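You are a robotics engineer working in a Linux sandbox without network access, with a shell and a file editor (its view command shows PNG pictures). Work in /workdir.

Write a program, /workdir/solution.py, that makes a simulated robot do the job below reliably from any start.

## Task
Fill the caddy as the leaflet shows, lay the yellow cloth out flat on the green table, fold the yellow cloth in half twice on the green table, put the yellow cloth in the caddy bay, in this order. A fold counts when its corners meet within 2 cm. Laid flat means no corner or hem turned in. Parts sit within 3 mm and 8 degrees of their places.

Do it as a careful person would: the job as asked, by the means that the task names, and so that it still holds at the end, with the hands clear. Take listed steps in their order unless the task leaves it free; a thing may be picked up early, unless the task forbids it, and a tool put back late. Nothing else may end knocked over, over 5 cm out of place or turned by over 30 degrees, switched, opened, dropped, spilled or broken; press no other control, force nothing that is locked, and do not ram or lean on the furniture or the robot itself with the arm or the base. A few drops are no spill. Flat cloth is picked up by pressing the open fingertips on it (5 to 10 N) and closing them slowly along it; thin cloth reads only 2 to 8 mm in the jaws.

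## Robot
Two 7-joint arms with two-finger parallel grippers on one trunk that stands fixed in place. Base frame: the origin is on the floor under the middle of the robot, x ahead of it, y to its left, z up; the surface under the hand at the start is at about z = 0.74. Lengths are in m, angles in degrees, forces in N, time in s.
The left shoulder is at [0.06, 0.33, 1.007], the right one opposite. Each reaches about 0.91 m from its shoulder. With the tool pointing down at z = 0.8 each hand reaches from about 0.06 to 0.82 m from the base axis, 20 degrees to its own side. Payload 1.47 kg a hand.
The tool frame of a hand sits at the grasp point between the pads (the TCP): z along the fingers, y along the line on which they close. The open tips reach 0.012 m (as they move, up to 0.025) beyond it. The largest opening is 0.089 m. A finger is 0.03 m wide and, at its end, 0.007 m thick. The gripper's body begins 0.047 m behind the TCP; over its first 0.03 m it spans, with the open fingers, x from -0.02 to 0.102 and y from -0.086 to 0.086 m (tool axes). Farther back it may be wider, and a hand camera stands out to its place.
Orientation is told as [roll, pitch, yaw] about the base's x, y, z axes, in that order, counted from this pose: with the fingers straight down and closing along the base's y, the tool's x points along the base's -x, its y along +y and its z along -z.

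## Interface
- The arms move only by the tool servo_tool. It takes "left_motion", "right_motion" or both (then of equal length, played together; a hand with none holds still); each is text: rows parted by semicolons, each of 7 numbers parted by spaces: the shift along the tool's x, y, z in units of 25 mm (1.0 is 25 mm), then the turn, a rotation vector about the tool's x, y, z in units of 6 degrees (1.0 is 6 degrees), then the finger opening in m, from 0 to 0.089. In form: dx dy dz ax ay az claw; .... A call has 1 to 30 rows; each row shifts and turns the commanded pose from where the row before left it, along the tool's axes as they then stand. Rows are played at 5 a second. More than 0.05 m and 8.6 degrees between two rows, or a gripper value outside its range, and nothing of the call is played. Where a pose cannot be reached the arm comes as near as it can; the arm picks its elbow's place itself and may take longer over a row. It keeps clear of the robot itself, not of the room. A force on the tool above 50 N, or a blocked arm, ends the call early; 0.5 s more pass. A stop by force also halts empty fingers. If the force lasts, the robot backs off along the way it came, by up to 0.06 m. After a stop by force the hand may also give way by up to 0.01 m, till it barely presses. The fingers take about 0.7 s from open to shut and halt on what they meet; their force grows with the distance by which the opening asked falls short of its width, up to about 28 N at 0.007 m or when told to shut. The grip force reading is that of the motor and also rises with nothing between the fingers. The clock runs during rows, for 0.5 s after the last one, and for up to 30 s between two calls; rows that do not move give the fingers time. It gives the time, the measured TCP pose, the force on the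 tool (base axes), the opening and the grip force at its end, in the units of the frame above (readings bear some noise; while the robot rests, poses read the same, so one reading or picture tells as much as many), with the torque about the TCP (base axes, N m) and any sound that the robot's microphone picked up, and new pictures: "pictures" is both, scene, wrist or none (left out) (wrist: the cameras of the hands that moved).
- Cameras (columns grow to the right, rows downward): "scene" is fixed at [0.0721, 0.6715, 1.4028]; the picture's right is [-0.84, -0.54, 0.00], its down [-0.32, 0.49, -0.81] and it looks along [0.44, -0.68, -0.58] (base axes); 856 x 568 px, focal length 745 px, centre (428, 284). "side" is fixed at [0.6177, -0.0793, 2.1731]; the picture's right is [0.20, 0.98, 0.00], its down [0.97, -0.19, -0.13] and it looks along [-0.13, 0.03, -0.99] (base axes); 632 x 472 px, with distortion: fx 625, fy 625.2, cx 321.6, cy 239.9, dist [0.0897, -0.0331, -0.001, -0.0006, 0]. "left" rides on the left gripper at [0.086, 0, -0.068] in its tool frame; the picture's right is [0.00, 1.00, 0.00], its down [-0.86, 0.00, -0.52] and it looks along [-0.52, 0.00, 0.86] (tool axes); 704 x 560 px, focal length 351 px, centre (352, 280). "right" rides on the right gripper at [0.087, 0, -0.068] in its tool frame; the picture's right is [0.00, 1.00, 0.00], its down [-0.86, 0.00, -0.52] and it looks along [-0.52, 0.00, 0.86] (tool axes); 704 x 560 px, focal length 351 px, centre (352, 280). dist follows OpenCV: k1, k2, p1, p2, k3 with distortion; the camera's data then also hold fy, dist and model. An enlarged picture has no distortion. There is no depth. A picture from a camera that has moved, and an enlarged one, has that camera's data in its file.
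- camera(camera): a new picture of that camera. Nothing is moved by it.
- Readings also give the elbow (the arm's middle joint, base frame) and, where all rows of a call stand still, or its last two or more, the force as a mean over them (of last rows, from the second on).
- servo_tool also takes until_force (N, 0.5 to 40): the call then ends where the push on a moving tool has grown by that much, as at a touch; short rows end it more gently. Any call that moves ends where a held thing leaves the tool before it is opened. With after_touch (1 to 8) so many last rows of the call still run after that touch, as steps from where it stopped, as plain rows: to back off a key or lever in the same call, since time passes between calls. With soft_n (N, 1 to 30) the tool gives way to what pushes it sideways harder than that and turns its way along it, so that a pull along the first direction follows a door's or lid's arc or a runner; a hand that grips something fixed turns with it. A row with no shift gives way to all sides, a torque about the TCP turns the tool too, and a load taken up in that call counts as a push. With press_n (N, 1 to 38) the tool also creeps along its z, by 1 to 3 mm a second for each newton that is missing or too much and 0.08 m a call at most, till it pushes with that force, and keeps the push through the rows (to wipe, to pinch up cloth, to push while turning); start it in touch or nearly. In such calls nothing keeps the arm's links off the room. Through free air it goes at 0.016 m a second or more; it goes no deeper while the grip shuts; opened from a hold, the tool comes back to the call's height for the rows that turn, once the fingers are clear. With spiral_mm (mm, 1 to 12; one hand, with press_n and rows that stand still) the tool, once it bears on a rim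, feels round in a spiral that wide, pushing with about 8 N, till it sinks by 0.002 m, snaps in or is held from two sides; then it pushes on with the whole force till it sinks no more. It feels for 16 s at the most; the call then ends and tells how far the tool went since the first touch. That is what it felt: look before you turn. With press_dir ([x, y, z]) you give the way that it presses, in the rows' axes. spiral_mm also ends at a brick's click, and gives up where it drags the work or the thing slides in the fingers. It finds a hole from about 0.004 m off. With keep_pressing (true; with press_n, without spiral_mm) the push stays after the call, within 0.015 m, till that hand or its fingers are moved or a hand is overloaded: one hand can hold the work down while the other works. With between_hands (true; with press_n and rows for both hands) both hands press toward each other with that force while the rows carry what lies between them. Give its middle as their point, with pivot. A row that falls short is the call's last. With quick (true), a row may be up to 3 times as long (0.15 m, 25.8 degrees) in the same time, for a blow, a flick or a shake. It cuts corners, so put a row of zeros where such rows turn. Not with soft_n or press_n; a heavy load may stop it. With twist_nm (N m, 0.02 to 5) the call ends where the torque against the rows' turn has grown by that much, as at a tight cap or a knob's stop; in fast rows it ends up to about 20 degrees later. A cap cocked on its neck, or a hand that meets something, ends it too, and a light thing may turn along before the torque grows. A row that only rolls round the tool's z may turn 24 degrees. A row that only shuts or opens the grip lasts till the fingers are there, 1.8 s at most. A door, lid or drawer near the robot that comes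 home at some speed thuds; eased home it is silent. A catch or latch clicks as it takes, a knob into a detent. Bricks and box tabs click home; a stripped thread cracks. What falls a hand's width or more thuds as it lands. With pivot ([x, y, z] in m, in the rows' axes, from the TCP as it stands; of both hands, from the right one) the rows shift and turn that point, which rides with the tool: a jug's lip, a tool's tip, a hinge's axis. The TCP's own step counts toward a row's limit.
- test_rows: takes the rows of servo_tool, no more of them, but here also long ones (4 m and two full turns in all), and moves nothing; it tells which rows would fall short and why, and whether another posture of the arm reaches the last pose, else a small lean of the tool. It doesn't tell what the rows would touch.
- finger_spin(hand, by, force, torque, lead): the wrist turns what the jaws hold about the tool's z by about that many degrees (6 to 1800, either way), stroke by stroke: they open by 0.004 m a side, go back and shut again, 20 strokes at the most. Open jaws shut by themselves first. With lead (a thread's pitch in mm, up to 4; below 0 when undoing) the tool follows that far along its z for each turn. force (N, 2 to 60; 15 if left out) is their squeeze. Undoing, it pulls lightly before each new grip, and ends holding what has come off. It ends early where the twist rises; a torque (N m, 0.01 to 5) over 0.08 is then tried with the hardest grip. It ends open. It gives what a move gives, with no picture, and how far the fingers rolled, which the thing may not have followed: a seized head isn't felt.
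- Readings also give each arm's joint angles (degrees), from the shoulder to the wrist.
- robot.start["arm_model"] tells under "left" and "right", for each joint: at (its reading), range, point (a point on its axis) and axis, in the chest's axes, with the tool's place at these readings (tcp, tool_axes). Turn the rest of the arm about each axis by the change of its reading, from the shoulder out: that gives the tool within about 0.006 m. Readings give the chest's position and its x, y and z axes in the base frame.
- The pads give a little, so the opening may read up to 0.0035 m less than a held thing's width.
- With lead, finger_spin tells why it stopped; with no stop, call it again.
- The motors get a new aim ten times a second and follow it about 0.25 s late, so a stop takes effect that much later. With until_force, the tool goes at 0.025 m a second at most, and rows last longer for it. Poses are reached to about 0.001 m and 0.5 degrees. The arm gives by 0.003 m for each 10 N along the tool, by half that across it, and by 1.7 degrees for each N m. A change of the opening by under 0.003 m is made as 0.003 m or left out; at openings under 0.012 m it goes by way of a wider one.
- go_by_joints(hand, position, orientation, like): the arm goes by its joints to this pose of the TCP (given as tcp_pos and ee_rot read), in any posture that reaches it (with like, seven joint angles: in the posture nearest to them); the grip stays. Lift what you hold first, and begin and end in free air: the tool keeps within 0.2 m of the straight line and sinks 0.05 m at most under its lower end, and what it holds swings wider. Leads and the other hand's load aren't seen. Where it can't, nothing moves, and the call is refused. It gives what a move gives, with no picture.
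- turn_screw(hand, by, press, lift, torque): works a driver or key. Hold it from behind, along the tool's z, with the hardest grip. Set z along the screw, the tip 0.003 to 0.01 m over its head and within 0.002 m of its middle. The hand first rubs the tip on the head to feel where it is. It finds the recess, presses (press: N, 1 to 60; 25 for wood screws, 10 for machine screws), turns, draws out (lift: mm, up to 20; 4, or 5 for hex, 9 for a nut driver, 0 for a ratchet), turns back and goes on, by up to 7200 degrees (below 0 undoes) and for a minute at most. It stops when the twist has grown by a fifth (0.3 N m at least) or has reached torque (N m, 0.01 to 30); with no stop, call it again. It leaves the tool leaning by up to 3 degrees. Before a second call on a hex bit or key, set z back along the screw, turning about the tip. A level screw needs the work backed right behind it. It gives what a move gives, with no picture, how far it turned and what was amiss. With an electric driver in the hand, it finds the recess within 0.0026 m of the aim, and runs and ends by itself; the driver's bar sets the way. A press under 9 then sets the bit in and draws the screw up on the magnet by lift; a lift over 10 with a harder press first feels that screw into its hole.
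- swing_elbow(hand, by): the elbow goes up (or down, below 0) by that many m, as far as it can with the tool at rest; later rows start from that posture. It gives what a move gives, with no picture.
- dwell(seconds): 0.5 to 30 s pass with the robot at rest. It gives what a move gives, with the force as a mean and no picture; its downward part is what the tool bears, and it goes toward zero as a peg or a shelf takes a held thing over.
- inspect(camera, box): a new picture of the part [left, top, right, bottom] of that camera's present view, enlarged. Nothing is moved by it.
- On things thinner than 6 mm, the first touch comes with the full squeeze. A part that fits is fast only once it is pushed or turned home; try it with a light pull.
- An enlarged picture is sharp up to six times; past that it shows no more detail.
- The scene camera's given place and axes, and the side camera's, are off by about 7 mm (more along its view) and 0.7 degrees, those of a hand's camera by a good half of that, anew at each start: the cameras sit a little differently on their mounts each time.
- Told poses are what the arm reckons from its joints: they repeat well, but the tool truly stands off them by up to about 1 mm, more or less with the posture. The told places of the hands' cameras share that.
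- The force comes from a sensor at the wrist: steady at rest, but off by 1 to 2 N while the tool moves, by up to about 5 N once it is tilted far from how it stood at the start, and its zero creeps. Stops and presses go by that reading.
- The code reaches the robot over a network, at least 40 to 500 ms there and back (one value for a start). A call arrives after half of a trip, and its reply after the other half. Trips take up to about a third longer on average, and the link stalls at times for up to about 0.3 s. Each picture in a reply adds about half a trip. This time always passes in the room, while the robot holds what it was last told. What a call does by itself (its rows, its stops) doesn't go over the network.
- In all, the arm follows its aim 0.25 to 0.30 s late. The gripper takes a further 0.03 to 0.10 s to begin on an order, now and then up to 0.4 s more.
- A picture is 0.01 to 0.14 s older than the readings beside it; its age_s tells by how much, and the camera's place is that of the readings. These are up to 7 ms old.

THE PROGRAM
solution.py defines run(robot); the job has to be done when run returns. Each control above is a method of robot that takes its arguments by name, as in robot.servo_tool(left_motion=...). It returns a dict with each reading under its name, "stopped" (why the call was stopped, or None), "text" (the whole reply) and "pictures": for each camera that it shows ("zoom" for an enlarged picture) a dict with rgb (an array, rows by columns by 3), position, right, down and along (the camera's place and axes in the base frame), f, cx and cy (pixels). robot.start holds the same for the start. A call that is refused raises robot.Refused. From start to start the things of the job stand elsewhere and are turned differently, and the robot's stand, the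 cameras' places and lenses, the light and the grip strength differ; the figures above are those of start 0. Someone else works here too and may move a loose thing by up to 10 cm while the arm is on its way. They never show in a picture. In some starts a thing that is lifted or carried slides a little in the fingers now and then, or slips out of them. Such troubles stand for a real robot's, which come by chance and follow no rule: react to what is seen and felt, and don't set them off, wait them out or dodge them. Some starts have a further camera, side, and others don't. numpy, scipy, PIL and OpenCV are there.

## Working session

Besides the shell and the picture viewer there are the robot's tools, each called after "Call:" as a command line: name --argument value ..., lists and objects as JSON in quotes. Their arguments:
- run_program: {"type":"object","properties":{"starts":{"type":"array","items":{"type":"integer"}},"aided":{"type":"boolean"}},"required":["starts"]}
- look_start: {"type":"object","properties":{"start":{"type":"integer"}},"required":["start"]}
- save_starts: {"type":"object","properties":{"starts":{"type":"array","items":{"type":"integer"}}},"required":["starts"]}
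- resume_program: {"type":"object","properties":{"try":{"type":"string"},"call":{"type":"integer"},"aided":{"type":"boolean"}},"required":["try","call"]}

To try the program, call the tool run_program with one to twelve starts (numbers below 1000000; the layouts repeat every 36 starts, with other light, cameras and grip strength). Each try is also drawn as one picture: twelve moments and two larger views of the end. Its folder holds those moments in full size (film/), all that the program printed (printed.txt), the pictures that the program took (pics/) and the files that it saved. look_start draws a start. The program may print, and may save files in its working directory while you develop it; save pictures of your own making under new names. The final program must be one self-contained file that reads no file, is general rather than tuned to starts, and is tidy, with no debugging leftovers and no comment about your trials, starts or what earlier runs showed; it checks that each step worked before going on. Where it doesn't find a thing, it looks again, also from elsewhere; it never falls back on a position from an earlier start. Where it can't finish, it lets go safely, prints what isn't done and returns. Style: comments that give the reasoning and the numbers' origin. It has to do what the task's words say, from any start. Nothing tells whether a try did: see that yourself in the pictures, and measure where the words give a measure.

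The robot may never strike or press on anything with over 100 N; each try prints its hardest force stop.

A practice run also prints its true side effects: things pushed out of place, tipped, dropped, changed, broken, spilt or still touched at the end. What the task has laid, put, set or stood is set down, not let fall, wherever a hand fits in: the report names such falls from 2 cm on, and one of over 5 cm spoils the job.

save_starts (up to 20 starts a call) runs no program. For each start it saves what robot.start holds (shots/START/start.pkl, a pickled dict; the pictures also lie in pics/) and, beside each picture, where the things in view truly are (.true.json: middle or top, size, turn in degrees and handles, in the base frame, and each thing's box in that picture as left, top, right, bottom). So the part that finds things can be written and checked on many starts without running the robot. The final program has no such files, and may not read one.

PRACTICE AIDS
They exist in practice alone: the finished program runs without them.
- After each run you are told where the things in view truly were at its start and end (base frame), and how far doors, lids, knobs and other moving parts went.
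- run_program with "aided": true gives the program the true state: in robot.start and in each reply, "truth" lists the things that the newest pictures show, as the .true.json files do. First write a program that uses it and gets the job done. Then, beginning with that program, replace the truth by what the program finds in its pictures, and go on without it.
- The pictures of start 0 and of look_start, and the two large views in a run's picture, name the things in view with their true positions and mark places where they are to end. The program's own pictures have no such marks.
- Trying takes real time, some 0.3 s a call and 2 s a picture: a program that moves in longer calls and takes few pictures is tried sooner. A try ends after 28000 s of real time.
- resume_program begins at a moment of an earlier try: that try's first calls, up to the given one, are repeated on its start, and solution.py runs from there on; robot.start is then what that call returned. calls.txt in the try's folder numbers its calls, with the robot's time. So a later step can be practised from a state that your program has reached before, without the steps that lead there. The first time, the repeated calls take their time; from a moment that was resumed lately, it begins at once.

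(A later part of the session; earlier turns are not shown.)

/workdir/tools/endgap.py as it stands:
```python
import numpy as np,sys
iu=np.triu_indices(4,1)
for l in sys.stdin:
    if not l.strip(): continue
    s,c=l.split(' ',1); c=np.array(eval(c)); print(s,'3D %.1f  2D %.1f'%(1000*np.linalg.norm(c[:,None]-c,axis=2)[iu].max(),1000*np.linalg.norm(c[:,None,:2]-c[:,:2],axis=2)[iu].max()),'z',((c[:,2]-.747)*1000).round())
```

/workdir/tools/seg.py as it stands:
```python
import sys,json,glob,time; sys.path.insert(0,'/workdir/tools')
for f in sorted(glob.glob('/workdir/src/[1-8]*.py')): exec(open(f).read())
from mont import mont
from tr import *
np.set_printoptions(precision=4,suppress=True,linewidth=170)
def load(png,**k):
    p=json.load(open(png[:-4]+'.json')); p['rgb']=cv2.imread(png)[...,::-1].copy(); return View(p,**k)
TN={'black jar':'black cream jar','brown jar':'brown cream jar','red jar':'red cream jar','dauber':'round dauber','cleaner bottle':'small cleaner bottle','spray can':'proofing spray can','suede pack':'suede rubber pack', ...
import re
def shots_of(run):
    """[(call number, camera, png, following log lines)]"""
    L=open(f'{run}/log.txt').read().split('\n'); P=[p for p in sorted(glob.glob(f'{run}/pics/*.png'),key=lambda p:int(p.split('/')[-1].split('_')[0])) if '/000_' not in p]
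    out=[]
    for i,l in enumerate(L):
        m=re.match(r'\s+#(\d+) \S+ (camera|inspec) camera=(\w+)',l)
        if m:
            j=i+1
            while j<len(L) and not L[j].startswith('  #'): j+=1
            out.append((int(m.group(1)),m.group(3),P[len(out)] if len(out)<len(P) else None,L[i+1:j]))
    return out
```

Call:
run_program --starts '[144,146,147,151,154,158,164,169,171,173,175,179]'

```text
start 144: the program ran to its end; ended at 1399 s after 801 calls; force stops 0; side effects: none; picture: runs/056_start144/film.png
truly, at the start (base frame, m): black cream jar middle [0.624, -0.269, 0.765], turned 148.0 degrees; brown cream jar middle [0.366, -0.242, 0.765], turned 126.0 degrees; red cream jar middle [0.53, -0.237, 0.765], turned -140.0 degrees; round dauber middle [0.543, -0.324, 0.775], turned -176.0 degrees; small cleaner bottle middle [0.306, -0.398, 0.796], turned -63.0 degrees; proofing spray can middle [0.452, -0.28, 0.801], turned -170.0 degrees; suede rubber pack middle [0.471, -0.421, 0.77], turned 37.0 degrees; lace pack middle [0.381, -0.323, 0.776], turned -64.0 degrees; yellow cloth middle [0.435, 0.275, 0.761], its own corners [[0.502, 0.338, 0.75], [0.496, 0.23, 0.741], [0.489, 0.199, 0.741], [0.344, 0.357, 0.741]], 23% lying open; green table top [0.62, 0.08, 0.74], turned -90.0 degrees; caddy bay top [0.422, -0.06, 0.746], turned -90.0 degrees; wooden caddy middle [0.48, -0.06, 0.758], turned -90.0 degrees; leaflet middle [0.82, -0.129, 0.873], turned -96.0 degrees
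truly, at the end (base frame, m): black cream jar middle [0.542, 0.033, 0.781], turned -131.0 degrees; brown cream jar middle [0.542, -0.03, 0.781], turned 176.0 degrees; red cream jar middle [0.543, -0.091, 0.781], turned -100.0 degrees; round dauber middle [0.543, -0.153, 0.791], turned -176.0 degrees; small cleaner bottle middle [0.604, 0.033, 0.806], turned -62.0 degrees; proofing spray can middle [0.605, -0.029, 0.811], turned -170.0 degrees; suede rubber pack middle [0.605, -0.09, 0.78], turned 90.0 degrees; lace pack middle [0.604, -0.153, 0.786], turned -90.0 degrees; yellow cloth middle [0.414, -0.058, 0.75], its own corners [[0.484, -0.114, 0.764], [0.48, -0.13, 0.747], [0.483, -0.132, 0.753], [0.485, -0.125, 0.753]], 27% lying open; green table top [0.62, 0.08, 0.74], turned -90.0 degrees; caddy bay top [0.422, -0.06, 0.746], turned -90.0 degrees
 117 s: suede pack: stopped (right hand): the held thing left the tool; the commanded pose is now the measured one
 266 s: 8 of 8 parts are in the caddy
 689 s: the cloth lies flat
 778 s: the corners of the second fold may be over 2 cm apart
1200 s: the cloth lies flat
1399 s: the caddy is filled, and the cloth lies folded in its bay

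start 146: the program ran to its end; ended at 720 s after 448 calls; force stops 0; side effects: none; picture: runs/056_start146/film.png
truly, at the start (base frame, m): black cream jar middle [0.367, -0.265, 0.765], turned 18.0 degrees; brown cream jar middle [0.514, -0.305, 0.765], turned 97.0 degrees; red cream jar middle [0.658, -0.263, 0.765], turned 54.0 degrees; round dauber middle [0.448, -0.36, 0.775], turned -120.0 degrees; small cleaner bottle middle [0.388, -0.186, 0.796], turned -15.0 degrees; proofing spray can middle [0.64, -0.188, 0.801], turned 159.0 degrees; suede rubber pack middle [0.633, -0.384, 0.77], turned -20.0 degrees; lace pack middle [0.519, -0.23, 0.776], turned 81.0 degrees; yellow cloth middle [0.561, 0.349, 0.76], its own corners [[0.613, 0.41, 0.759], [0.606, 0.337, 0.743], [0.629, 0.33, 0.774], [0.449, 0.409, 0.741]], 23% lying open; green table top [0.67, 0.13, 0.74], turned -90.0 degrees; caddy bay top [0.472, -0.01, 0.746], turned -90.0 degrees; wooden caddy middle [0.53, -0.01, 0.758], turned -90.0 degrees
truly, at the end (base frame, m): black cream jar middle [0.592, 0.081, 0.781], turned 98.0 degrees; brown cream jar middle [0.592, 0.02, 0.781], turned 143.0 degrees; red cream jar middle [0.592, -0.041, 0.781], turned 94.0 degrees; round dauber middle [0.592, -0.104, 0.791], turned -127.0 degrees; small cleaner bottle middle [0.654, 0.082, 0.806], turned -25.0 degrees; proofing spray can middle [0.653, 0.02, 0.811], turned 159.0 degrees; suede rubber pack middle [0.653, -0.042, 0.78], turned -91.0 degrees; lace pack middle [0.654, -0.103, 0.786], turned 89.0 degrees; yellow cloth middle [0.469, -0.012, 0.75], its own corners [[0.538, -0.086, 0.754], [0.526, -0.074, 0.747], [0.543, -0.074, 0.754], [0.544, -0.077, 0.753]],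 27% lying open; green table top [0.67, 0.13, 0.74], turned -90.0 degrees; caddy bay top [0.472, -0.01, 0.746], turned -90.0 degrees
 231 s: 8 of 8 parts are in the caddy
 519 s: the cloth lies flat
 720 s: the caddy is filled, and the cloth lies folded in its bay

start 147: the program ran to its end; ended at 936 s after 661 calls; force stops 0; side effects: none; picture: runs/056_start147/film.png
truly, at the start (base frame, m): black cream jar middle [0.785, -0.209, 0.765], turned 72.0 degrees; brown cream jar middle [0.391, -0.19, 0.765], turned -124.0 degrees; red cream jar middle [0.455, -0.28, 0.765], turned 36.0 degrees; round dauber middle [0.661, -0.313, 0.775], turned -100.0 degrees; small cleaner bottle middle [0.661, -0.138, 0.796], turned -85.0 degrees; proofing spray can middle [0.466, -0.183, 0.801], turned 43.0 degrees; suede rubber pack middle [0.584, -0.277, 0.77], turned -149.0 degrees; lace pack middle [0.601, -0.185, 0.776], turned 95.0 degrees; yellow cloth middle [0.6, 0.43, 0.759], its own corners [[0.675, 0.483, 0.744], [0.644, 0.382, 0.742], [0.642, 0.367, 0.742], [0.534, 0.533, 0.741]], 22% lying open; green table top [0.67, 0.18, 0.74], turned -90.0 degrees; caddy bay top [0.473, 0.04, 0.746], turned -90.0 degrees; wooden caddy middle [0.53, 0.04, 0.758], turned -90.0 degrees
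truly, at the end (base frame, m): black cream jar middle [0.593, 0.133, 0.781], turned 69.0 degrees; brown cream jar middle [0.593, 0.071, 0.781], turned -104.0 degrees; red cream jar middle [0.594, 0.009, 0.781], turned 75.0 degrees; round dauber middle [0.625, -0.004, 0.791], turned 172.0 degrees; small cleaner bottle middle [0.655, 0.131, 0.806], turned -105.0 degrees; proofing spray can middle [0.655, 0.071, 0.811], turned 43.0 degrees; suede rubber pack middle [0.655, 0.01, 0.78], turned -90.0 degrees; lace pack middle [0.654, -0.052, 0.786], turned 90.0 degrees; yellow cloth middle [0.463, 0.051, 0.75], its own corners [[0.53, -0.025, 0.752], [0.53, -0.023, 0.75], [0.528, -0.024, 0.747], [0.534, -0.014, 0.753]], 26% lying open; green table top [0.67, 0.18, 0.74], turned -90.0 degrees; caddy bay top [0.473, 0.04, 0.746], turned -90.0 degrees
 105 s: suede pack: it slid in the fingers
 239 s: dauber: it slid in the fingers
 262 s: dauber: stopped (right hand): the held thing left the tool; the commanded pose is now the measured one
 287 s: dauber: it was not found
 307 s: dauber: it was not found
 327 s: dauber: it was not found
 346 s: dauber: it was not found
 364 s: dauber: it was not found
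 381 s: dauber: it was not found
 401 s: dauber: it was not found
 419 s: dauber: it was not found
 438 s: dauber: it was not found
 457 s: dauber: it was not found
 477 s: dauber: it was not found
 495 s: dauber: it was not found
 511 s: dauber: it was not found
 511 s: 7 of 8 parts are in the caddy
 735 s: the cloth lies flat
Not done: the dauber is not in the caddy: it was not found

start 151: the program ran to its end; ended at 3081 s after 1448 calls; force stops 0; side effects: none; picture: runs/056_start151/film.png
truly, at the start (base frame, m): black cream jar middle [0.753, -0.417, 0.765], turned -43.0 degrees; brown cream jar middle [0.573, -0.312, 0.765], turned 8.0 degrees; red cream jar middle [0.492, -0.282, 0.765], turned -3.0 degrees; round dauber middle [0.656, -0.288, 0.775], turned 33.0 degrees; small cleaner bottle middle [0.624, -0.225, 0.796], turned 40.0 degrees; proofing spray can middle [0.725, -0.269, 0.801], turned -159.0 degrees; suede rubber pack middle [0.466, -0.369, 0.77], turned -104.0 degrees; lace pack middle [0.74, -0.342, 0.776], turned 3.0 degrees; yellow cloth middle [0.527, 0.28, 0.763], its own corners [[0.587, 0.342, 0.75], [0.581, 0.257, 0.742], [0.591, 0.266, 0.742], [0.407, 0.335, 0.747]], 21% lying open; green table top [0.72, 0.08, 0.74], turned -90.0 degrees; caddy bay top [0.522, -0.06, 0.746], turned -90.0 degrees; wooden caddy middle [0.58, -0.06, 0.758], turned -90.0 degrees
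truly, at the end (base frame, m): black cream jar middle [0.642, 0.032, 0.781], turned 37.0 degrees; brown cream jar middle [0.643, -0.03, 0.781], turned 58.0 degrees; red cream jar middle [0.643, -0.092, 0.781], turned 37.0 degrees; round dauber middle [0.642, -0.152, 0.791], turned 33.0 degrees; small cleaner bottle middle [0.705, 0.032, 0.806], turned 1.0 degrees; proofing spray can middle [0.705, -0.03, 0.811], turned -159.0 degrees; suede rubber pack middle [0.705, -0.091, 0.78], turned 90.0 degrees; lace pack middle [0.704, -0.152, 0.786], turned -90.0 degrees; yellow cloth middle [0.514, -0.06, 0.75], its own corners [[0.582, -0.133, 0.748], [0.581, -0.134, 0.747], [0.583, -0.123, 0.764], [0.582, -0.129, 0.759]], 26% lying open; green table top [0.72, 0.08, 0.74], turned -90.0 degrees; caddy bay top [0.522, -0.06, 0.746], turned -90.0 degrees
 314 s: 8 of 8 parts are in the caddy
 569 s: the cloth lies flat
 622 s: the corners of the first fold may be over 2 cm apart
 995 s: the cloth lies flat
1044 s: the corners of the first fold may be over 2 cm apart
1243 s: the cloth lies flat
1292 s: the corners of the first fold may be over 2 cm apart
1589 s: the cloth lies flat
1635 s: the corners of the first fold may be over 2 cm apart
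2028 s: the cloth lies flat
2074 s: the corners of the first fold may be over 2 cm apart
2204 s: the cloth lies flat
2256 s: the corners of the first fold may be over 2 cm apart
2818 s: the cloth lies flat
3081 s: the caddy is filled, and the cloth lies folded in its bay

start 154: the program ran to its end; ended at 673 s after 413 calls; force stops 0; side effects: none; picture: runs/056_start154/film.png
truly, at the start (base frame, m): black cream jar middle [0.67, -0.421, 0.765], turned 136.0 degrees; brown cream jar middle [0.455, -0.289, 0.765], turned 56.0 degrees; red cream jar middle [0.367, -0.279, 0.765], turned -143.0 degrees; round dauber middle [0.576, -0.37, 0.775], turned -34.0 degrees; small cleaner bottle middle [0.685, -0.349, 0.796], turned 38.0 degrees; proofing spray can middle [0.499, -0.412, 0.801], turned -108.0 degrees; suede rubber pack middle [0.624, -0.289, 0.77], turned -96.0 degrees; lace pack middle [0.443, -0.351, 0.776], turned -164.0 degrees; yellow cloth middle [0.523, 0.193, 0.76], its own corners [[0.569, 0.258, 0.755], [0.576, 0.184, 0.742], [0.587, 0.166, 0.748], [0.406, 0.228, 0.741]], 21% lying open; green table top [0.67, 0.03, 0.74], turned -90.0 degrees; caddy bay top [0.472, -0.11, 0.746], turned -90.0 degrees; wooden caddy middle [0.53, -0.11, 0.758], turned -90.0 degrees; leaflet middle [0.804, -0.041, 0.873], turned -89.0 degrees
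truly, at the end (base frame, m): black cream jar middle [0.594, -0.017, 0.781], turned -144.0 degrees; brown cream jar middle [0.593, -0.079, 0.781], turned 105.0 degrees; red cream jar middle [0.593, -0.14, 0.781], turned -103.0 degrees; round dauber middle [0.593, -0.202, 0.791], turned -34.0 degrees; small cleaner bottle middle [0.655, -0.019, 0.806], turned 38.0 degrees; proofing spray can middle [0.654, -0.079, 0.811], turned -108.0 degrees; suede rubber pack middle [0.654, -0.141, 0.78], turned 90.0 degrees; lace pack middle [0.654, -0.202, 0.786], turned 90.0 degrees; yellow cloth middle [0.467, -0.111, 0.749], its own corners [[0.536, -0.179, 0.752], [0.536, -0.182, 0.75], [0.534, -0.183, 0.749], [0.537, -0.185, 0.747]], 26% lying open; green table top [0.67, 0.03, 0.74], turned -90.0 degrees; caddy bay top [0.473, -0.11, 0.746], turned -90.0 degrees
 234 s: 8 of 8 parts are in the caddy
 465 s: the cloth lies flat
 673 s: the caddy is filled, and the cloth lies folded in its bay

start 158: the program ran to its end; ended at 711 s after 435 calls; force stops 0; side effects: none; picture: runs/056_start158/film.png
truly, at the start (base frame, m): black cream jar middle [0.661, -0.271, 0.765], turned -38.0 degrees; brown cream jar middle [0.631, -0.355, 0.765], turned -106.0 degrees; red cream jar middle [0.378, -0.352, 0.765], turned 23.0 degrees; round dauber middle [0.471, -0.246, 0.775], turned -168.0 degrees; small cleaner bottle middle [0.373, -0.243, 0.796], turned -170.0 degrees; proofing spray can middle [0.726, -0.138, 0.801], turned -99.0 degrees; suede rubber pack middle [0.566, -0.211, 0.77], turned 170.0 degrees; lace pack middle [0.468, -0.309, 0.776], turned -11.0 degrees; yellow cloth middle [0.538, 0.337, 0.759], its own corners [[0.616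, 0.367, 0.744], [0.564, 0.304, 0.741], [0.577, 0.262, 0.744], [0.477, 0.453, 0.741]], 21% lying open; green table top [0.67, 0.13, 0.74], turned -90.0 degrees; caddy bay top [0.472, -0.01, 0.746], turned -90.0 degrees; wooden caddy middle [0.53, -0.01, 0.758], turned -90.0 degrees; leaflet middle [0.87, -0.028, 0.873], turned -90.0 degrees
truly, at the end (base frame, m): black cream jar middle [0.593, 0.082, 0.781], turned 41.0 degrees; brown cream jar middle [0.593, 0.02, 0.781], turned -59.0 degrees; red cream jar middle [0.593, -0.041, 0.781], turned 62.0 degrees; round dauber middle [0.593, -0.103, 0.791], turned -168.0 degrees; small cleaner bottle middle [0.654, 0.081, 0.806], turned -180.0 degrees; proofing spray can middle [0.654, 0.02, 0.811], turned -99.0 degrees; suede rubber pack middle [0.654, -0.04, 0.78], turned 90.0 degrees; lace pack middle [0.653, -0.102, 0.786], turned -90.0 degrees; yellow cloth middle [0.463, -0.011, 0.749], its own corners [[0.532, -0.076, 0.752], [0.532, -0.082, 0.75], [0.533, -0.083, 0.748], [0.53, -0.086, 0.747]], 26% lying open; green table top [0.67, 0.13, 0.74], turned -90.0 degrees; caddy bay top [0.472, -0.01, 0.746], turned -90.0 degrees
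 248 s: 8 of 8 parts are in the caddy
 513 s: the cloth lies flat
 711 s: the caddy is filled, and the cloth lies folded in its bay

start 164: the program ran to its end; ended at 1664 s after 986 calls; force stops 0; side effects: none; picture: runs/056_start164/film.png
truly, at the start (base frame, m): black cream jar middle [0.56, -0.352, 0.765], turned -9.0 degrees; brown cream jar middle [0.556, -0.503, 0.765], turned 106.0 degrees; red cream jar middle [0.459, -0.334, 0.765], turned -16.0 degrees; round dauber middle [0.417, -0.494, 0.775], turned 24.0 degrees; small cleaner bottle middle [0.706, -0.422, 0.796], turned -146.0 degrees; proofing spray can middle [0.489, -0.421, 0.801], turned 152.0 degrees; suede rubber pack middle [0.37, -0.326, 0.77], turned 30.0 degrees; lace pack middle [0.67, -0.355, 0.776], turned 176.0 degrees; yellow cloth middle [0.597, 0.209, 0.762], its own corners [[0.669, 0.246, 0.745], [0.637, 0.163, 0.742], [0.64, 0.132, 0.741], [0.518, 0.297, 0.763]], 20% lying open; green table top [0.67, -0.02, 0.74], turned -90.0 degrees; caddy bay top [0.472, -0.16, 0.746], turned -90.0 degrees
truly, at the end (base frame, m): black cream jar middle [0.592, -0.067, 0.781], turned 71.0 degrees; brown cream jar middle [0.594, -0.13, 0.781], turned 156.0 degrees; red cream jar middle [0.593, -0.191, 0.781], turned 15.0 degrees; round dauber middle [0.593, -0.253, 0.791], turned 24.0 degrees; small cleaner bottle middle [0.654, -0.067, 0.806], turned -146.0 degrees; proofing spray can middle [0.655, -0.129, 0.811], turned 152.0 degrees; suede rubber pack middle [0.654, -0.191, 0.78], turned -90.0 degrees; lace pack middle [0.654, -0.252, 0.786], turned 91.0 degrees; yellow cloth middle [0.464, -0.162, 0.75], its own corners [[0.534, -0.234, 0.752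], [0.534, -0.233, 0.747], [0.537, -0.223, 0.753], [0.531, -0.231, 0.758]], 25% lying open; green table top [0.67, -0.02, 0.74], turned -90.0 degrees; caddy bay top [0.472, -0.16, 0.746], turned -90.0 degrees
 225 s: 8 of 8 parts are in the caddy
 646 s: the cloth lies flat
 686 s: the corners of the first fold may be over 2 cm apart
 989 s: the cloth lies flat
1090 s: the corners of the second fold may be over 2 cm apart
1443 s: the cloth lies flat
1664 s: the caddy is filled, and the cloth lies folded in its bay

start 169: the program ran to its end; ended at 1474 s after 767 calls; force stops 0; side effects: none; picture: runs/056_start169/film.png
truly, at the start (base frame, m): black cream jar middle [0.727, -0.51, 0.765], turned 16.0 degrees; brown cream jar middle [0.618, -0.406, 0.765], turned 116.0 degrees; red cream jar middle [0.607, -0.326, 0.765], turned -100.0 degrees; round dauber middle [0.414, -0.382, 0.775], turned 128.0 degrees; small cleaner bottle middle [0.488, -0.472, 0.796], turned 127.0 degrees; proofing spray can middle [0.556, -0.546, 0.801], turned 95.0 degrees; suede rubber pack middle [0.688, -0.432, 0.77], turned 101.0 degrees; lace pack middle [0.532, -0.37, 0.776], turned 120.0 degrees; yellow cloth middle [0.595, 0.113, 0.761], its own corners [[0.657, 0.166, 0.747], [0.644, 0.09, 0.741], [0.65, 0.064, 0.762], [0.488, 0.176, 0.741]], 21% lying open; green table top [0.72, -0.02, 0.74], turned -90.0 degrees; caddy bay top [0.522, -0.16, 0.746], turned -90.0 degrees; wooden caddy middle [0.58, -0.16, 0.758], turned -90.0 degrees
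truly, at the end (base frame, m): black cream jar middle [0.643, -0.067, 0.781], turned 96.0 degrees; brown cream jar middle [0.643, -0.129, 0.781], turned 163.0 degrees; red cream jar middle [0.643, -0.192, 0.781], turned -80.0 degrees; round dauber middle [0.643, -0.253, 0.791], turned 126.0 degrees; small cleaner bottle middle [0.705, -0.068, 0.806], turned 127.0 degrees; proofing spray can middle [0.705, -0.129, 0.811], turned 95.0 degrees; suede rubber pack middle [0.704, -0.19, 0.78], turned -90.0 degrees; lace pack middle [0.704, -0.253, 0.786], turned 90.0 degrees; yellow cloth middle [0.519, -0.162, 0.75], its own corners [[0.587, -0.238, 0.747], [0.59, -0.221, 0.758], [0.589, -0.235, 0.757], [0.589, -0.235, 0.748]], 27% lying open; green table top [0.72, -0.02, 0.74], turned -90.0 degrees; caddy bay top [0.523, -0.16, 0.746], turned -90.0 degrees
 272 s: dauber: it did not go into its hole
 305 s: 8 of 8 parts are in the caddy
 630 s: the cloth lies flat
 750 s: the corners of the second fold may be over 2 cm apart
1238 s: the cloth lies flat
1474 s: the caddy is filled, and the cloth lies folded in its bay

start 171: the program ran to its end; ended at 1768 s after 882 calls; force stops 0; side effects: none; picture: runs/056_start171/film.png
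truly, at the start (base frame, m): black cream jar middle [0.569, -0.316, 0.765], turned -104.0 degrees; brown cream jar middle [0.371, -0.398, 0.765], turned 4.0 degrees; red cream jar middle [0.652, -0.296, 0.765], turned 5.0 degrees; round dauber middle [0.546, -0.448, 0.775], turned 85.0 degrees; small cleaner bottle middle [0.44, -0.277, 0.796], turned 169.0 degrees; proofing spray can middle [0.529, -0.234, 0.801], turned -114.0 degrees; suede rubber pack middle [0.323, -0.28, 0.77], turned 154.0 degrees; lace pack middle [0.674, -0.214, 0.776], turned 129.0 degrees; yellow cloth middle [0.54, 0.241, 0.763], its own corners [[0.615, 0.282, 0.76], [0.589, 0.194, 0.741], [0.571, 0.159, 0.741], [0.479, 0.334, 0.741]], 22% lying open; green table top [0.62, 0.08, 0.74], turned -90.0 degrees; caddy bay top [0.422, -0.06, 0.746], turned -90.0 degrees; wooden caddy middle [0.48, -0.06, 0.758], turned -90.0 degrees
truly, at the end (base frame, m): black cream jar middle [0.542, 0.033, 0.781], turned -23.0 degrees; brown cream jar middle [0.543, -0.03, 0.781], turned 54.0 degrees; red cream jar middle [0.543, -0.091, 0.781], turned 45.0 degrees; round dauber middle [0.543, -0.152, 0.791], turned 85.0 degrees; small cleaner bottle middle [0.605, 0.032, 0.806], turned 169.0 degrees; proofing spray can middle [0.604, -0.028, 0.811], turned -114.0 degrees; suede rubber pack middle [0.605, -0.091, 0.78], turned -90.0 degrees; lace pack middle [0.604, -0.152, 0.786], turned 90.0 degrees; yellow cloth middle [0.419, -0.061, 0.75], its own corners [[0.487, -0.129, 0.761], [0.485, -0.132, 0.76], [0.484, -0.136, 0.747], [0.469, -0.125, 0.747]], 26% lying open; green table top [0.62, 0.08, 0.74], turned -90.0 degrees; caddy bay top [0.422, -0.06, 0.746], turned -90.0 degrees
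 283 s: 8 of 8 parts are in the caddy
 626 s: the cloth is not in the fingers
1012 s: the cloth lies flat
1060 s: the corners of the first fold may be over 2 cm apart
1552 s: the cloth lies flat
1768 s: the caddy is filled, and the cloth lies folded in its bay

start 173: the program ran to its end; ended at 796 s after 473 calls; force stops 0; side effects: none; picture: runs/056_start173/film.png
truly, at the start (base frame, m): black cream jar middle [0.779, -0.397, 0.765], turned 149.0 degrees; brown cream jar middle [0.521, -0.452, 0.765], turned -72.0 degrees; red cream jar middle [0.554, -0.534, 0.765], turned 7.0 degrees; round dauber middle [0.598, -0.386, 0.775], turned 52.0 degrees; small cleaner bottle middle [0.576, -0.606, 0.796], turned 82.0 degrees; proofing spray can middle [0.756, -0.494, 0.801], turned -158.0 degrees; suede rubber pack middle [0.425, -0.405, 0.77], turned 76.0 degrees; lace pack middle [0.358, -0.479, 0.776], turned 53.0 degrees; yellow cloth middle [0.538, 0.152, 0.761], its own corners [[0.639, 0.181, 0.761], [0.58, 0.102, 0.743], [0.574, 0.086, 0.741], [0.479, 0.257, 0.741]], 23% lying open; green table top [0.67, -0.07, 0.74], turned -90.0 degrees; caddy bay top [0.472, -0.21, 0.746], turned -90.0 degrees; wooden caddy middle [0.53, -0.21, 0.758], turned -90.0 degrees; leaflet middle [0.819, -0.128, 0.873], turned -89.0 degrees
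truly, at the end (base frame, m): black cream jar middle [0.593, -0.118, 0.781], turned -100.0 degrees; brown cream jar middle [0.593, -0.179, 0.781], turned -22.0 degrees; red cream jar middle [0.593, -0.241, 0.781], turned 51.0 degrees; round dauber middle [0.592, -0.302, 0.791], turned 52.0 degrees; small cleaner bottle middle [0.654, -0.119, 0.806], turned 82.0 degrees; proofing spray can middle [0.654, -0.179, 0.811], turned -158.0 degrees; suede rubber pack middle [0.654, -0.241, 0.78], turned -90.0 degrees; lace pack middle [0.653, -0.304, 0.786], turned 90.0 degrees; yellow cloth middle [0.467, -0.208, 0.75], its own corners [[0.536, -0.28, 0.749], [0.538, -0.279, 0.749], [0.538, -0.274, 0.752], [0.534, -0.279, 0.747]], 27% lying open; green table top [0.67, -0.07, 0.74], turned -90.0 degrees; caddy bay top [0.472, -0.21, 0.746], turned -90.0 degrees
 254 s: 8 of 8 parts are in the caddy
 586 s: the cloth lies flat
 796 s: the caddy is filled, and the cloth lies folded in its bay

start 175: the program ran to its end; ended at 618 s after 394 calls; force stops 0; side effects: none; picture: runs/056_start175/film.png
truly, at the start (base frame, m): black cream jar middle [0.489, -0.364, 0.765], turned 157.0 degrees; brown cream jar middle [0.685, -0.467, 0.765], turned 156.0 degrees; red cream jar middle [0.732, -0.383, 0.765], turned 140.0 degrees; round dauber middle [0.459, -0.245, 0.775], turned -96.0 degrees; small cleaner bottle middle [0.721, -0.265, 0.796], turned -28.0 degrees; proofing spray can middle [0.621, -0.278, 0.801], turned 85.0 degrees; suede rubber pack middle [0.476, -0.304, 0.77], turned 164.0 degrees; lace pack middle [0.911, -0.292, 0.776], turned 176.0 degrees; yellow cloth middle [0.697, 0.337, 0.76], its own corners [[0.737, 0.412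, 0.742], [0.731, 0.325, 0.741], [0.757, 0.302, 0.745], [0.569, 0.365, 0.741]], 20% lying open; green table top [0.77, 0.08, 0.74], turned -90.0 degrees; caddy bay top [0.572, -0.06, 0.746], turned -90.0 degrees; wooden caddy middle [0.63, -0.06, 0.758], turned -90.0 degrees
truly, at the end (base frame, m): black cream jar middle [0.692, 0.032, 0.781], turned 87.0 degrees; brown cream jar middle [0.692, -0.029, 0.781], turned 176.0 degrees; red cream jar middle [0.693, -0.09, 0.781], turned 180.0 degrees; round dauber middle [0.693, -0.152, 0.791], turned -96.0 degrees; small cleaner bottle middle [0.755, 0.033, 0.806], turned -78.0 degrees; proofing spray can middle [0.754, -0.029, 0.811], turned 85.0 degrees; suede rubber pack middle [0.754, -0.09, 0.78], turned 90.0 degrees; lace pack middle [0.754, -0.152, 0.786], turned -90.0 degrees; yellow cloth middle [0.565, -0.058, 0.749], its own corners [[0.633, -0.127, 0.752], [0.63, -0.136, 0.749], [0.632, -0.133, 0.749], [0.631, -0.132, 0.747]], 27% lying open; green table top [0.77, 0.08, 0.74], turned -90.0 degrees; caddy bay top [0.572, -0.06, 0.746], turned -90.0 degrees
 225 s: 8 of 8 parts are in the caddy
 414 s: the cloth lies flat
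 618 s: the caddy is filled, and the cloth lies folded in its bay

start 179: the program ran to its end; ended at 733 s after 405 calls; force stops 0; side effects: none; picture: runs/056_start179/film.png
truly, at the start (base frame, m): black cream jar middle [0.671, -0.326, 0.765], turned -100.0 degrees; brown cream jar middle [0.341, -0.381, 0.765], turned 180.0 degrees; red cream jar middle [0.564, -0.375, 0.765], turned 120.0 degrees; round dauber middle [0.284, -0.235, 0.775], turned -167.0 degrees; small cleaner bottle middle [0.528, -0.194, 0.796], turned 161.0 degrees; proofing spray can middle [0.479, -0.277, 0.801], turned 79.0 degrees; suede rubber pack middle [0.332, -0.303, 0.77], turned -46.0 degrees; lace pack middle [0.369, -0.191, 0.776], turned -135.0 degrees; yellow cloth middle [0.428, 0.387, 0.762], its own corners [[0.504, 0.431, 0.743], [0.465, 0.35, 0.741], [0.485, 0.332, 0.756], [0.346, 0.49, 0.744]], 20% lying open; green table top [0.57, 0.13, 0.74], turned -90.0 degrees; caddy bay top [0.372, -0.01, 0.746], turned -90.0 degrees; wooden caddy middle [0.43, -0.01, 0.758], turned -90.0 degrees
truly, at the end (base frame, m): black cream jar middle [0.493, 0.083, 0.781], turned -20.0 degrees; brown cream jar middle [0.492, 0.02, 0.781], turned -131.0 degrees; red cream jar middle [0.493, -0.04, 0.781], turned 161.0 degrees; round dauber middle [0.492, -0.102, 0.791], turned -167.0 degrees; small cleaner bottle middle [0.554, 0.083, 0.806], turned 162.0 degrees; proofing spray can middle [0.555, 0.021, 0.811], turned 79.0 degrees; suede rubber pack middle [0.554, -0.041, 0.78], turned 90.0 degrees; lace pack middle [0.555, -0.102, 0.786], turned 90.0 degrees; yellow cloth middle [0.364, -0.004, 0.749], its own corners [[0.432, -0.079, 0.753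], [0.435, -0.072, 0.756], [0.429, -0.08, 0.747], [0.431, -0.079, 0.751]], 26% lying open; green table top [0.57, 0.13, 0.74], turned -90.0 degrees; caddy bay top [0.373, -0.01, 0.746], turned -90.0 degrees
 272 s: 8 of 8 parts are in the caddy
 502 s: the cloth lies flat
 733 s: the caddy is filled, and the cloth lies folded in its bay
```

```bash
cd /workdir; cmp solution.py runs/056_start144/solution.py && echo same; python3 tools/endgap.py <<'E'
144 [[0.484, -0.114, 0.764], [0.48, -0.13, 0.747], [0.483, -0.132, 0.753], [0.485, -0.125, 0.753]]
146 [[0.538, -0.086, 0.754], [0.526, -0.074, 0.747], [0.543, -0.074, 0.754], [0.544, -0.077, 0.753]]
147 [[0.53, -0.025, 0.752], [0.53, -0.023, 0.75], [0.528, -0.024, 0.747], [0.534, -0.014, 0.753]]
151 [[0.582, -0.133, 0.748], [0.581, -0.134, 0.747], [0.583, -0.123, 0.764], [0.582, -0.129, 0.759]]
154 [[0.536, -0.179, 0.752], [0.536, -0.182, 0.75], [0.534, -0.183, 0.749], [0.537, -0.185, 0.747]]
158 [[0.532, -0.076, 0.752], [0.532, -0.082, 0.75], [0.533, -0.083, 0.748], [0.53, -0.086, 0.747]]
164 [[0.534, -0.234, 0.752], [0.534, -0.233, 0.747], [0.537, -0.223, 0.753], [0.531, -0.231, 0.758]]
169 [[0.587, -0.238, 0.747], [0.59, -0.221, 0.758], [0.589, -0.235, 0.757], [0.589, -0.235, 0.748]]
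171 [[0.487, -0.129, 0.761], [0.485, -0.132, 0.76], [0.484, -0.136, 0.747], [0.469, -0.125, 0.747]]
173 [[0.536, -0.28, 0.749], [0.538, -0.279, 0.749], [0.538, -0.274, 0.752], [0.534, -0.279, 0.747]]
175 [[0.633, -0.127, 0.752], [0.63, -0.136, 0.749], [0.632, -0.133, 0.749], [0.631, -0.132, 0.747]]
179 [[0.432, -0.079, 0.753], [0.435, -0.072, 0.756], [0.429, -0.08, 0.747], [0.431, -0.079, 0.751]]
E
python3 /tmp/strip.py 056 v/strip56.png 151 164 171 144 146 169 2>/dev/null
```

```text
same
144 3D 23.7  2D 18.0 z [17.  0.  6.  6.]
146 3D 19.2  2D 18.2 z [7. 0. 7. 6.]
147 3D 13.1  2D 11.7 z [5. 3. 0. 6.]
151 3D 20.3  2D 11.2 z [ 1.  0. 17. 12.]
154 3D 7.9  2D 6.1 z [5. 3. 2. 0.]
158 3D 11.4  2D 10.2 z [5. 3. 1. 0.]
164 3D 12.0  2D 11.4 z [ 5.  0.  6. 11.]
169 3D 20.5  2D 17.3 z [ 0. 11. 10.  1.]
171 3D 23.2  2D 18.6 z [14. 13.  0.  0.]
173 3D 8.1  2D 6.4 z [2. 2. 5. 0.]
175 3D 9.9  2D 9.5 z [5. 2. 2. 0.]
179 3D 13.5  2D 10.0 z [6. 9. 0. 4.]
```

View /workdir/v/strip56.png

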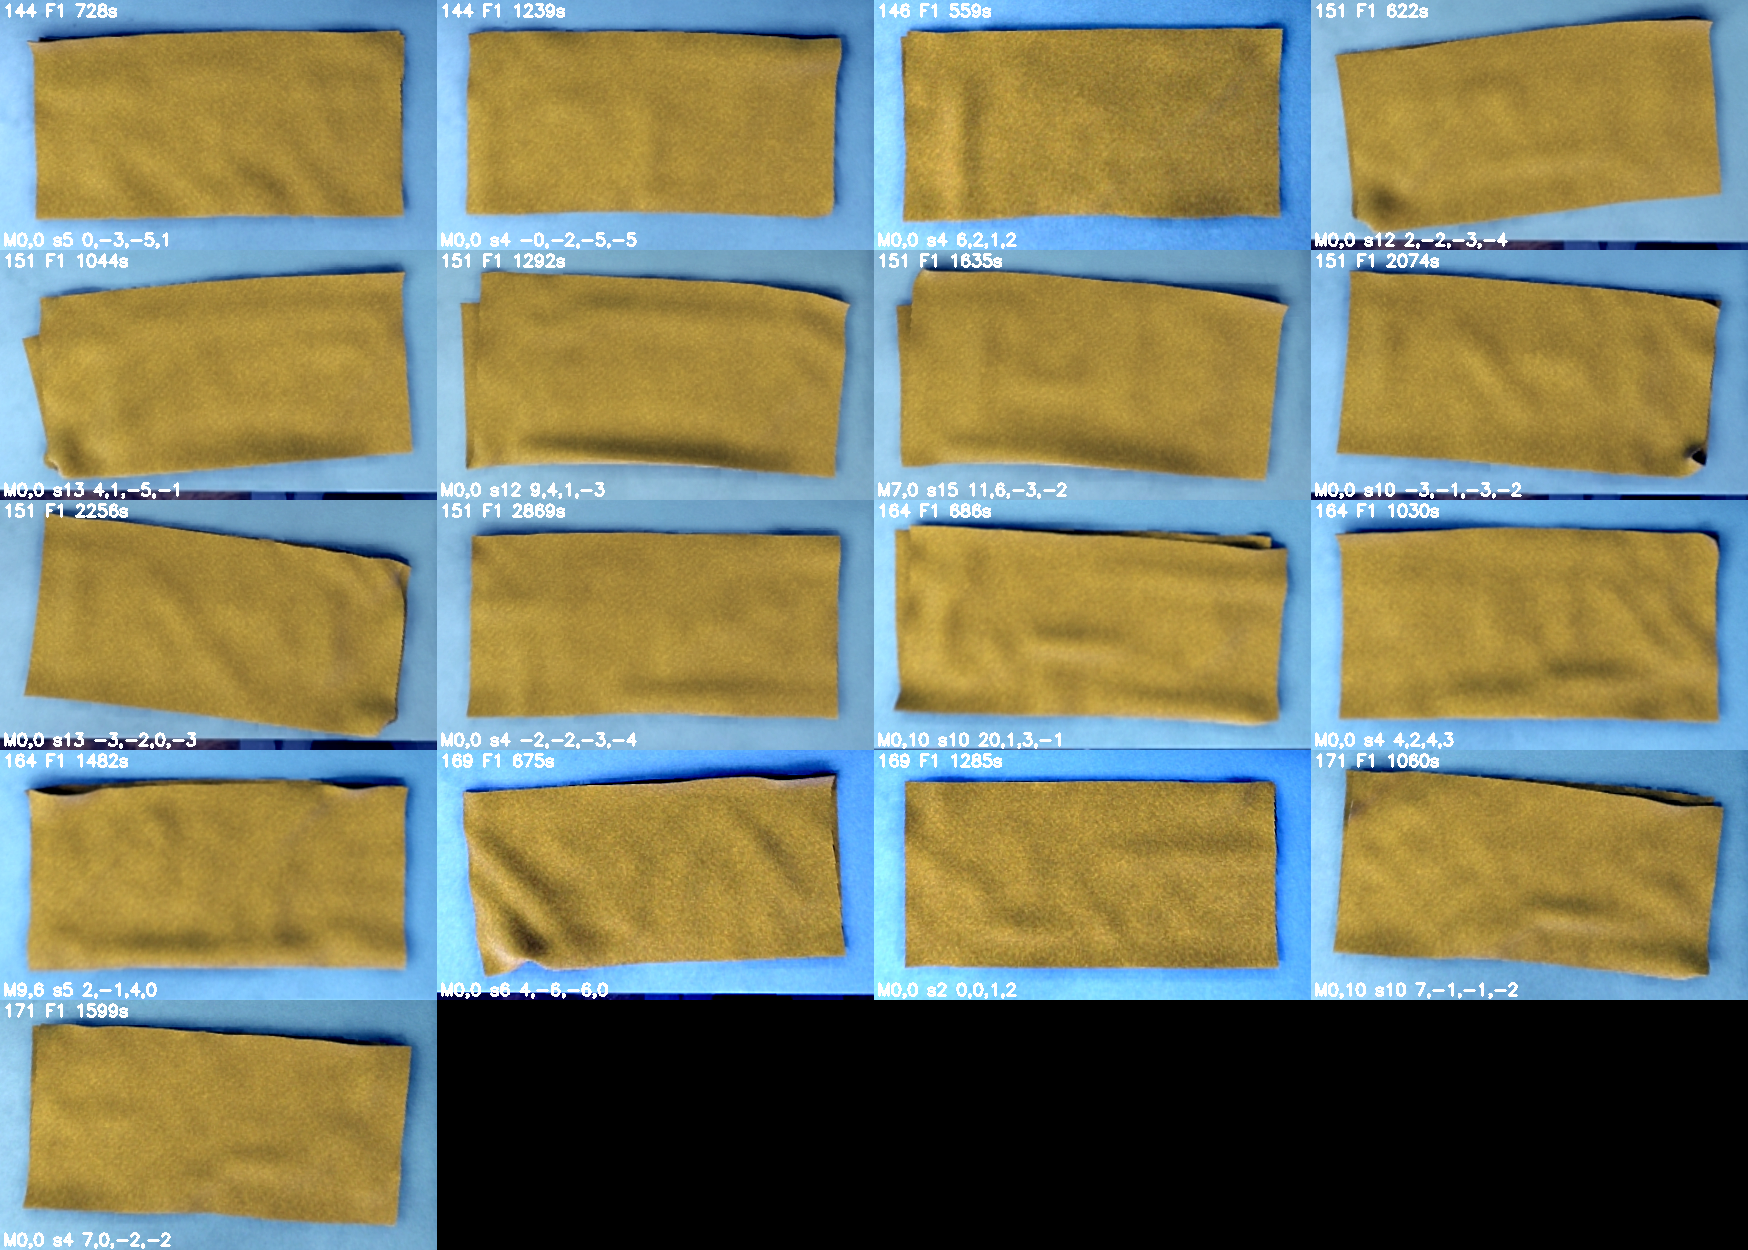

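View /workdir/runs/056_start147/film.png

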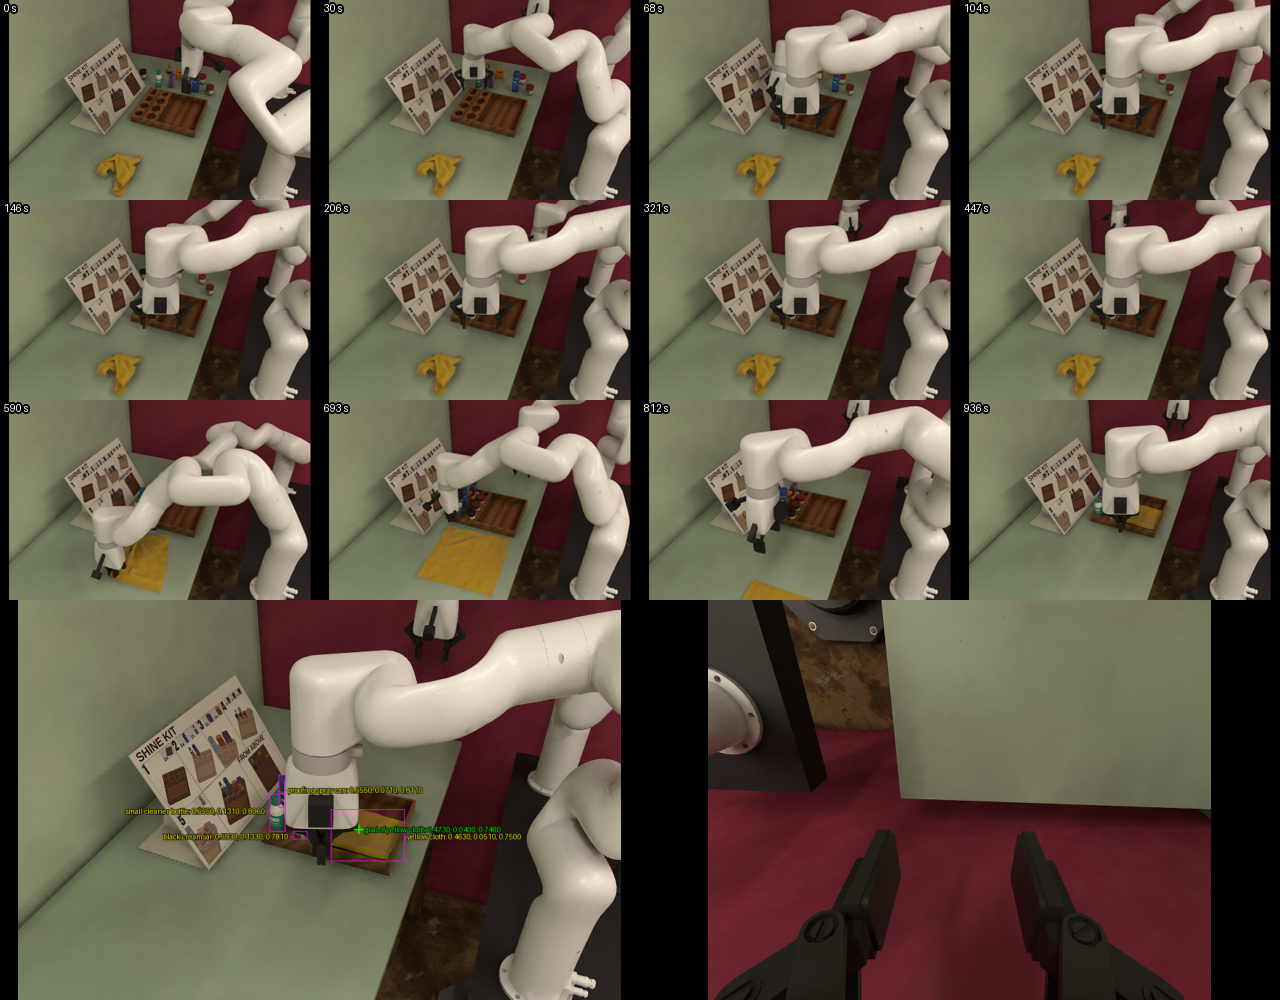

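```bash
cd /workdir; cmp solution.py /tmp/solution_056.py && echo same; grep -nE "#D|SPY|truth|open\(|pickle|imwrite|start [0-9]" solution.py | head
```

```text
same
```

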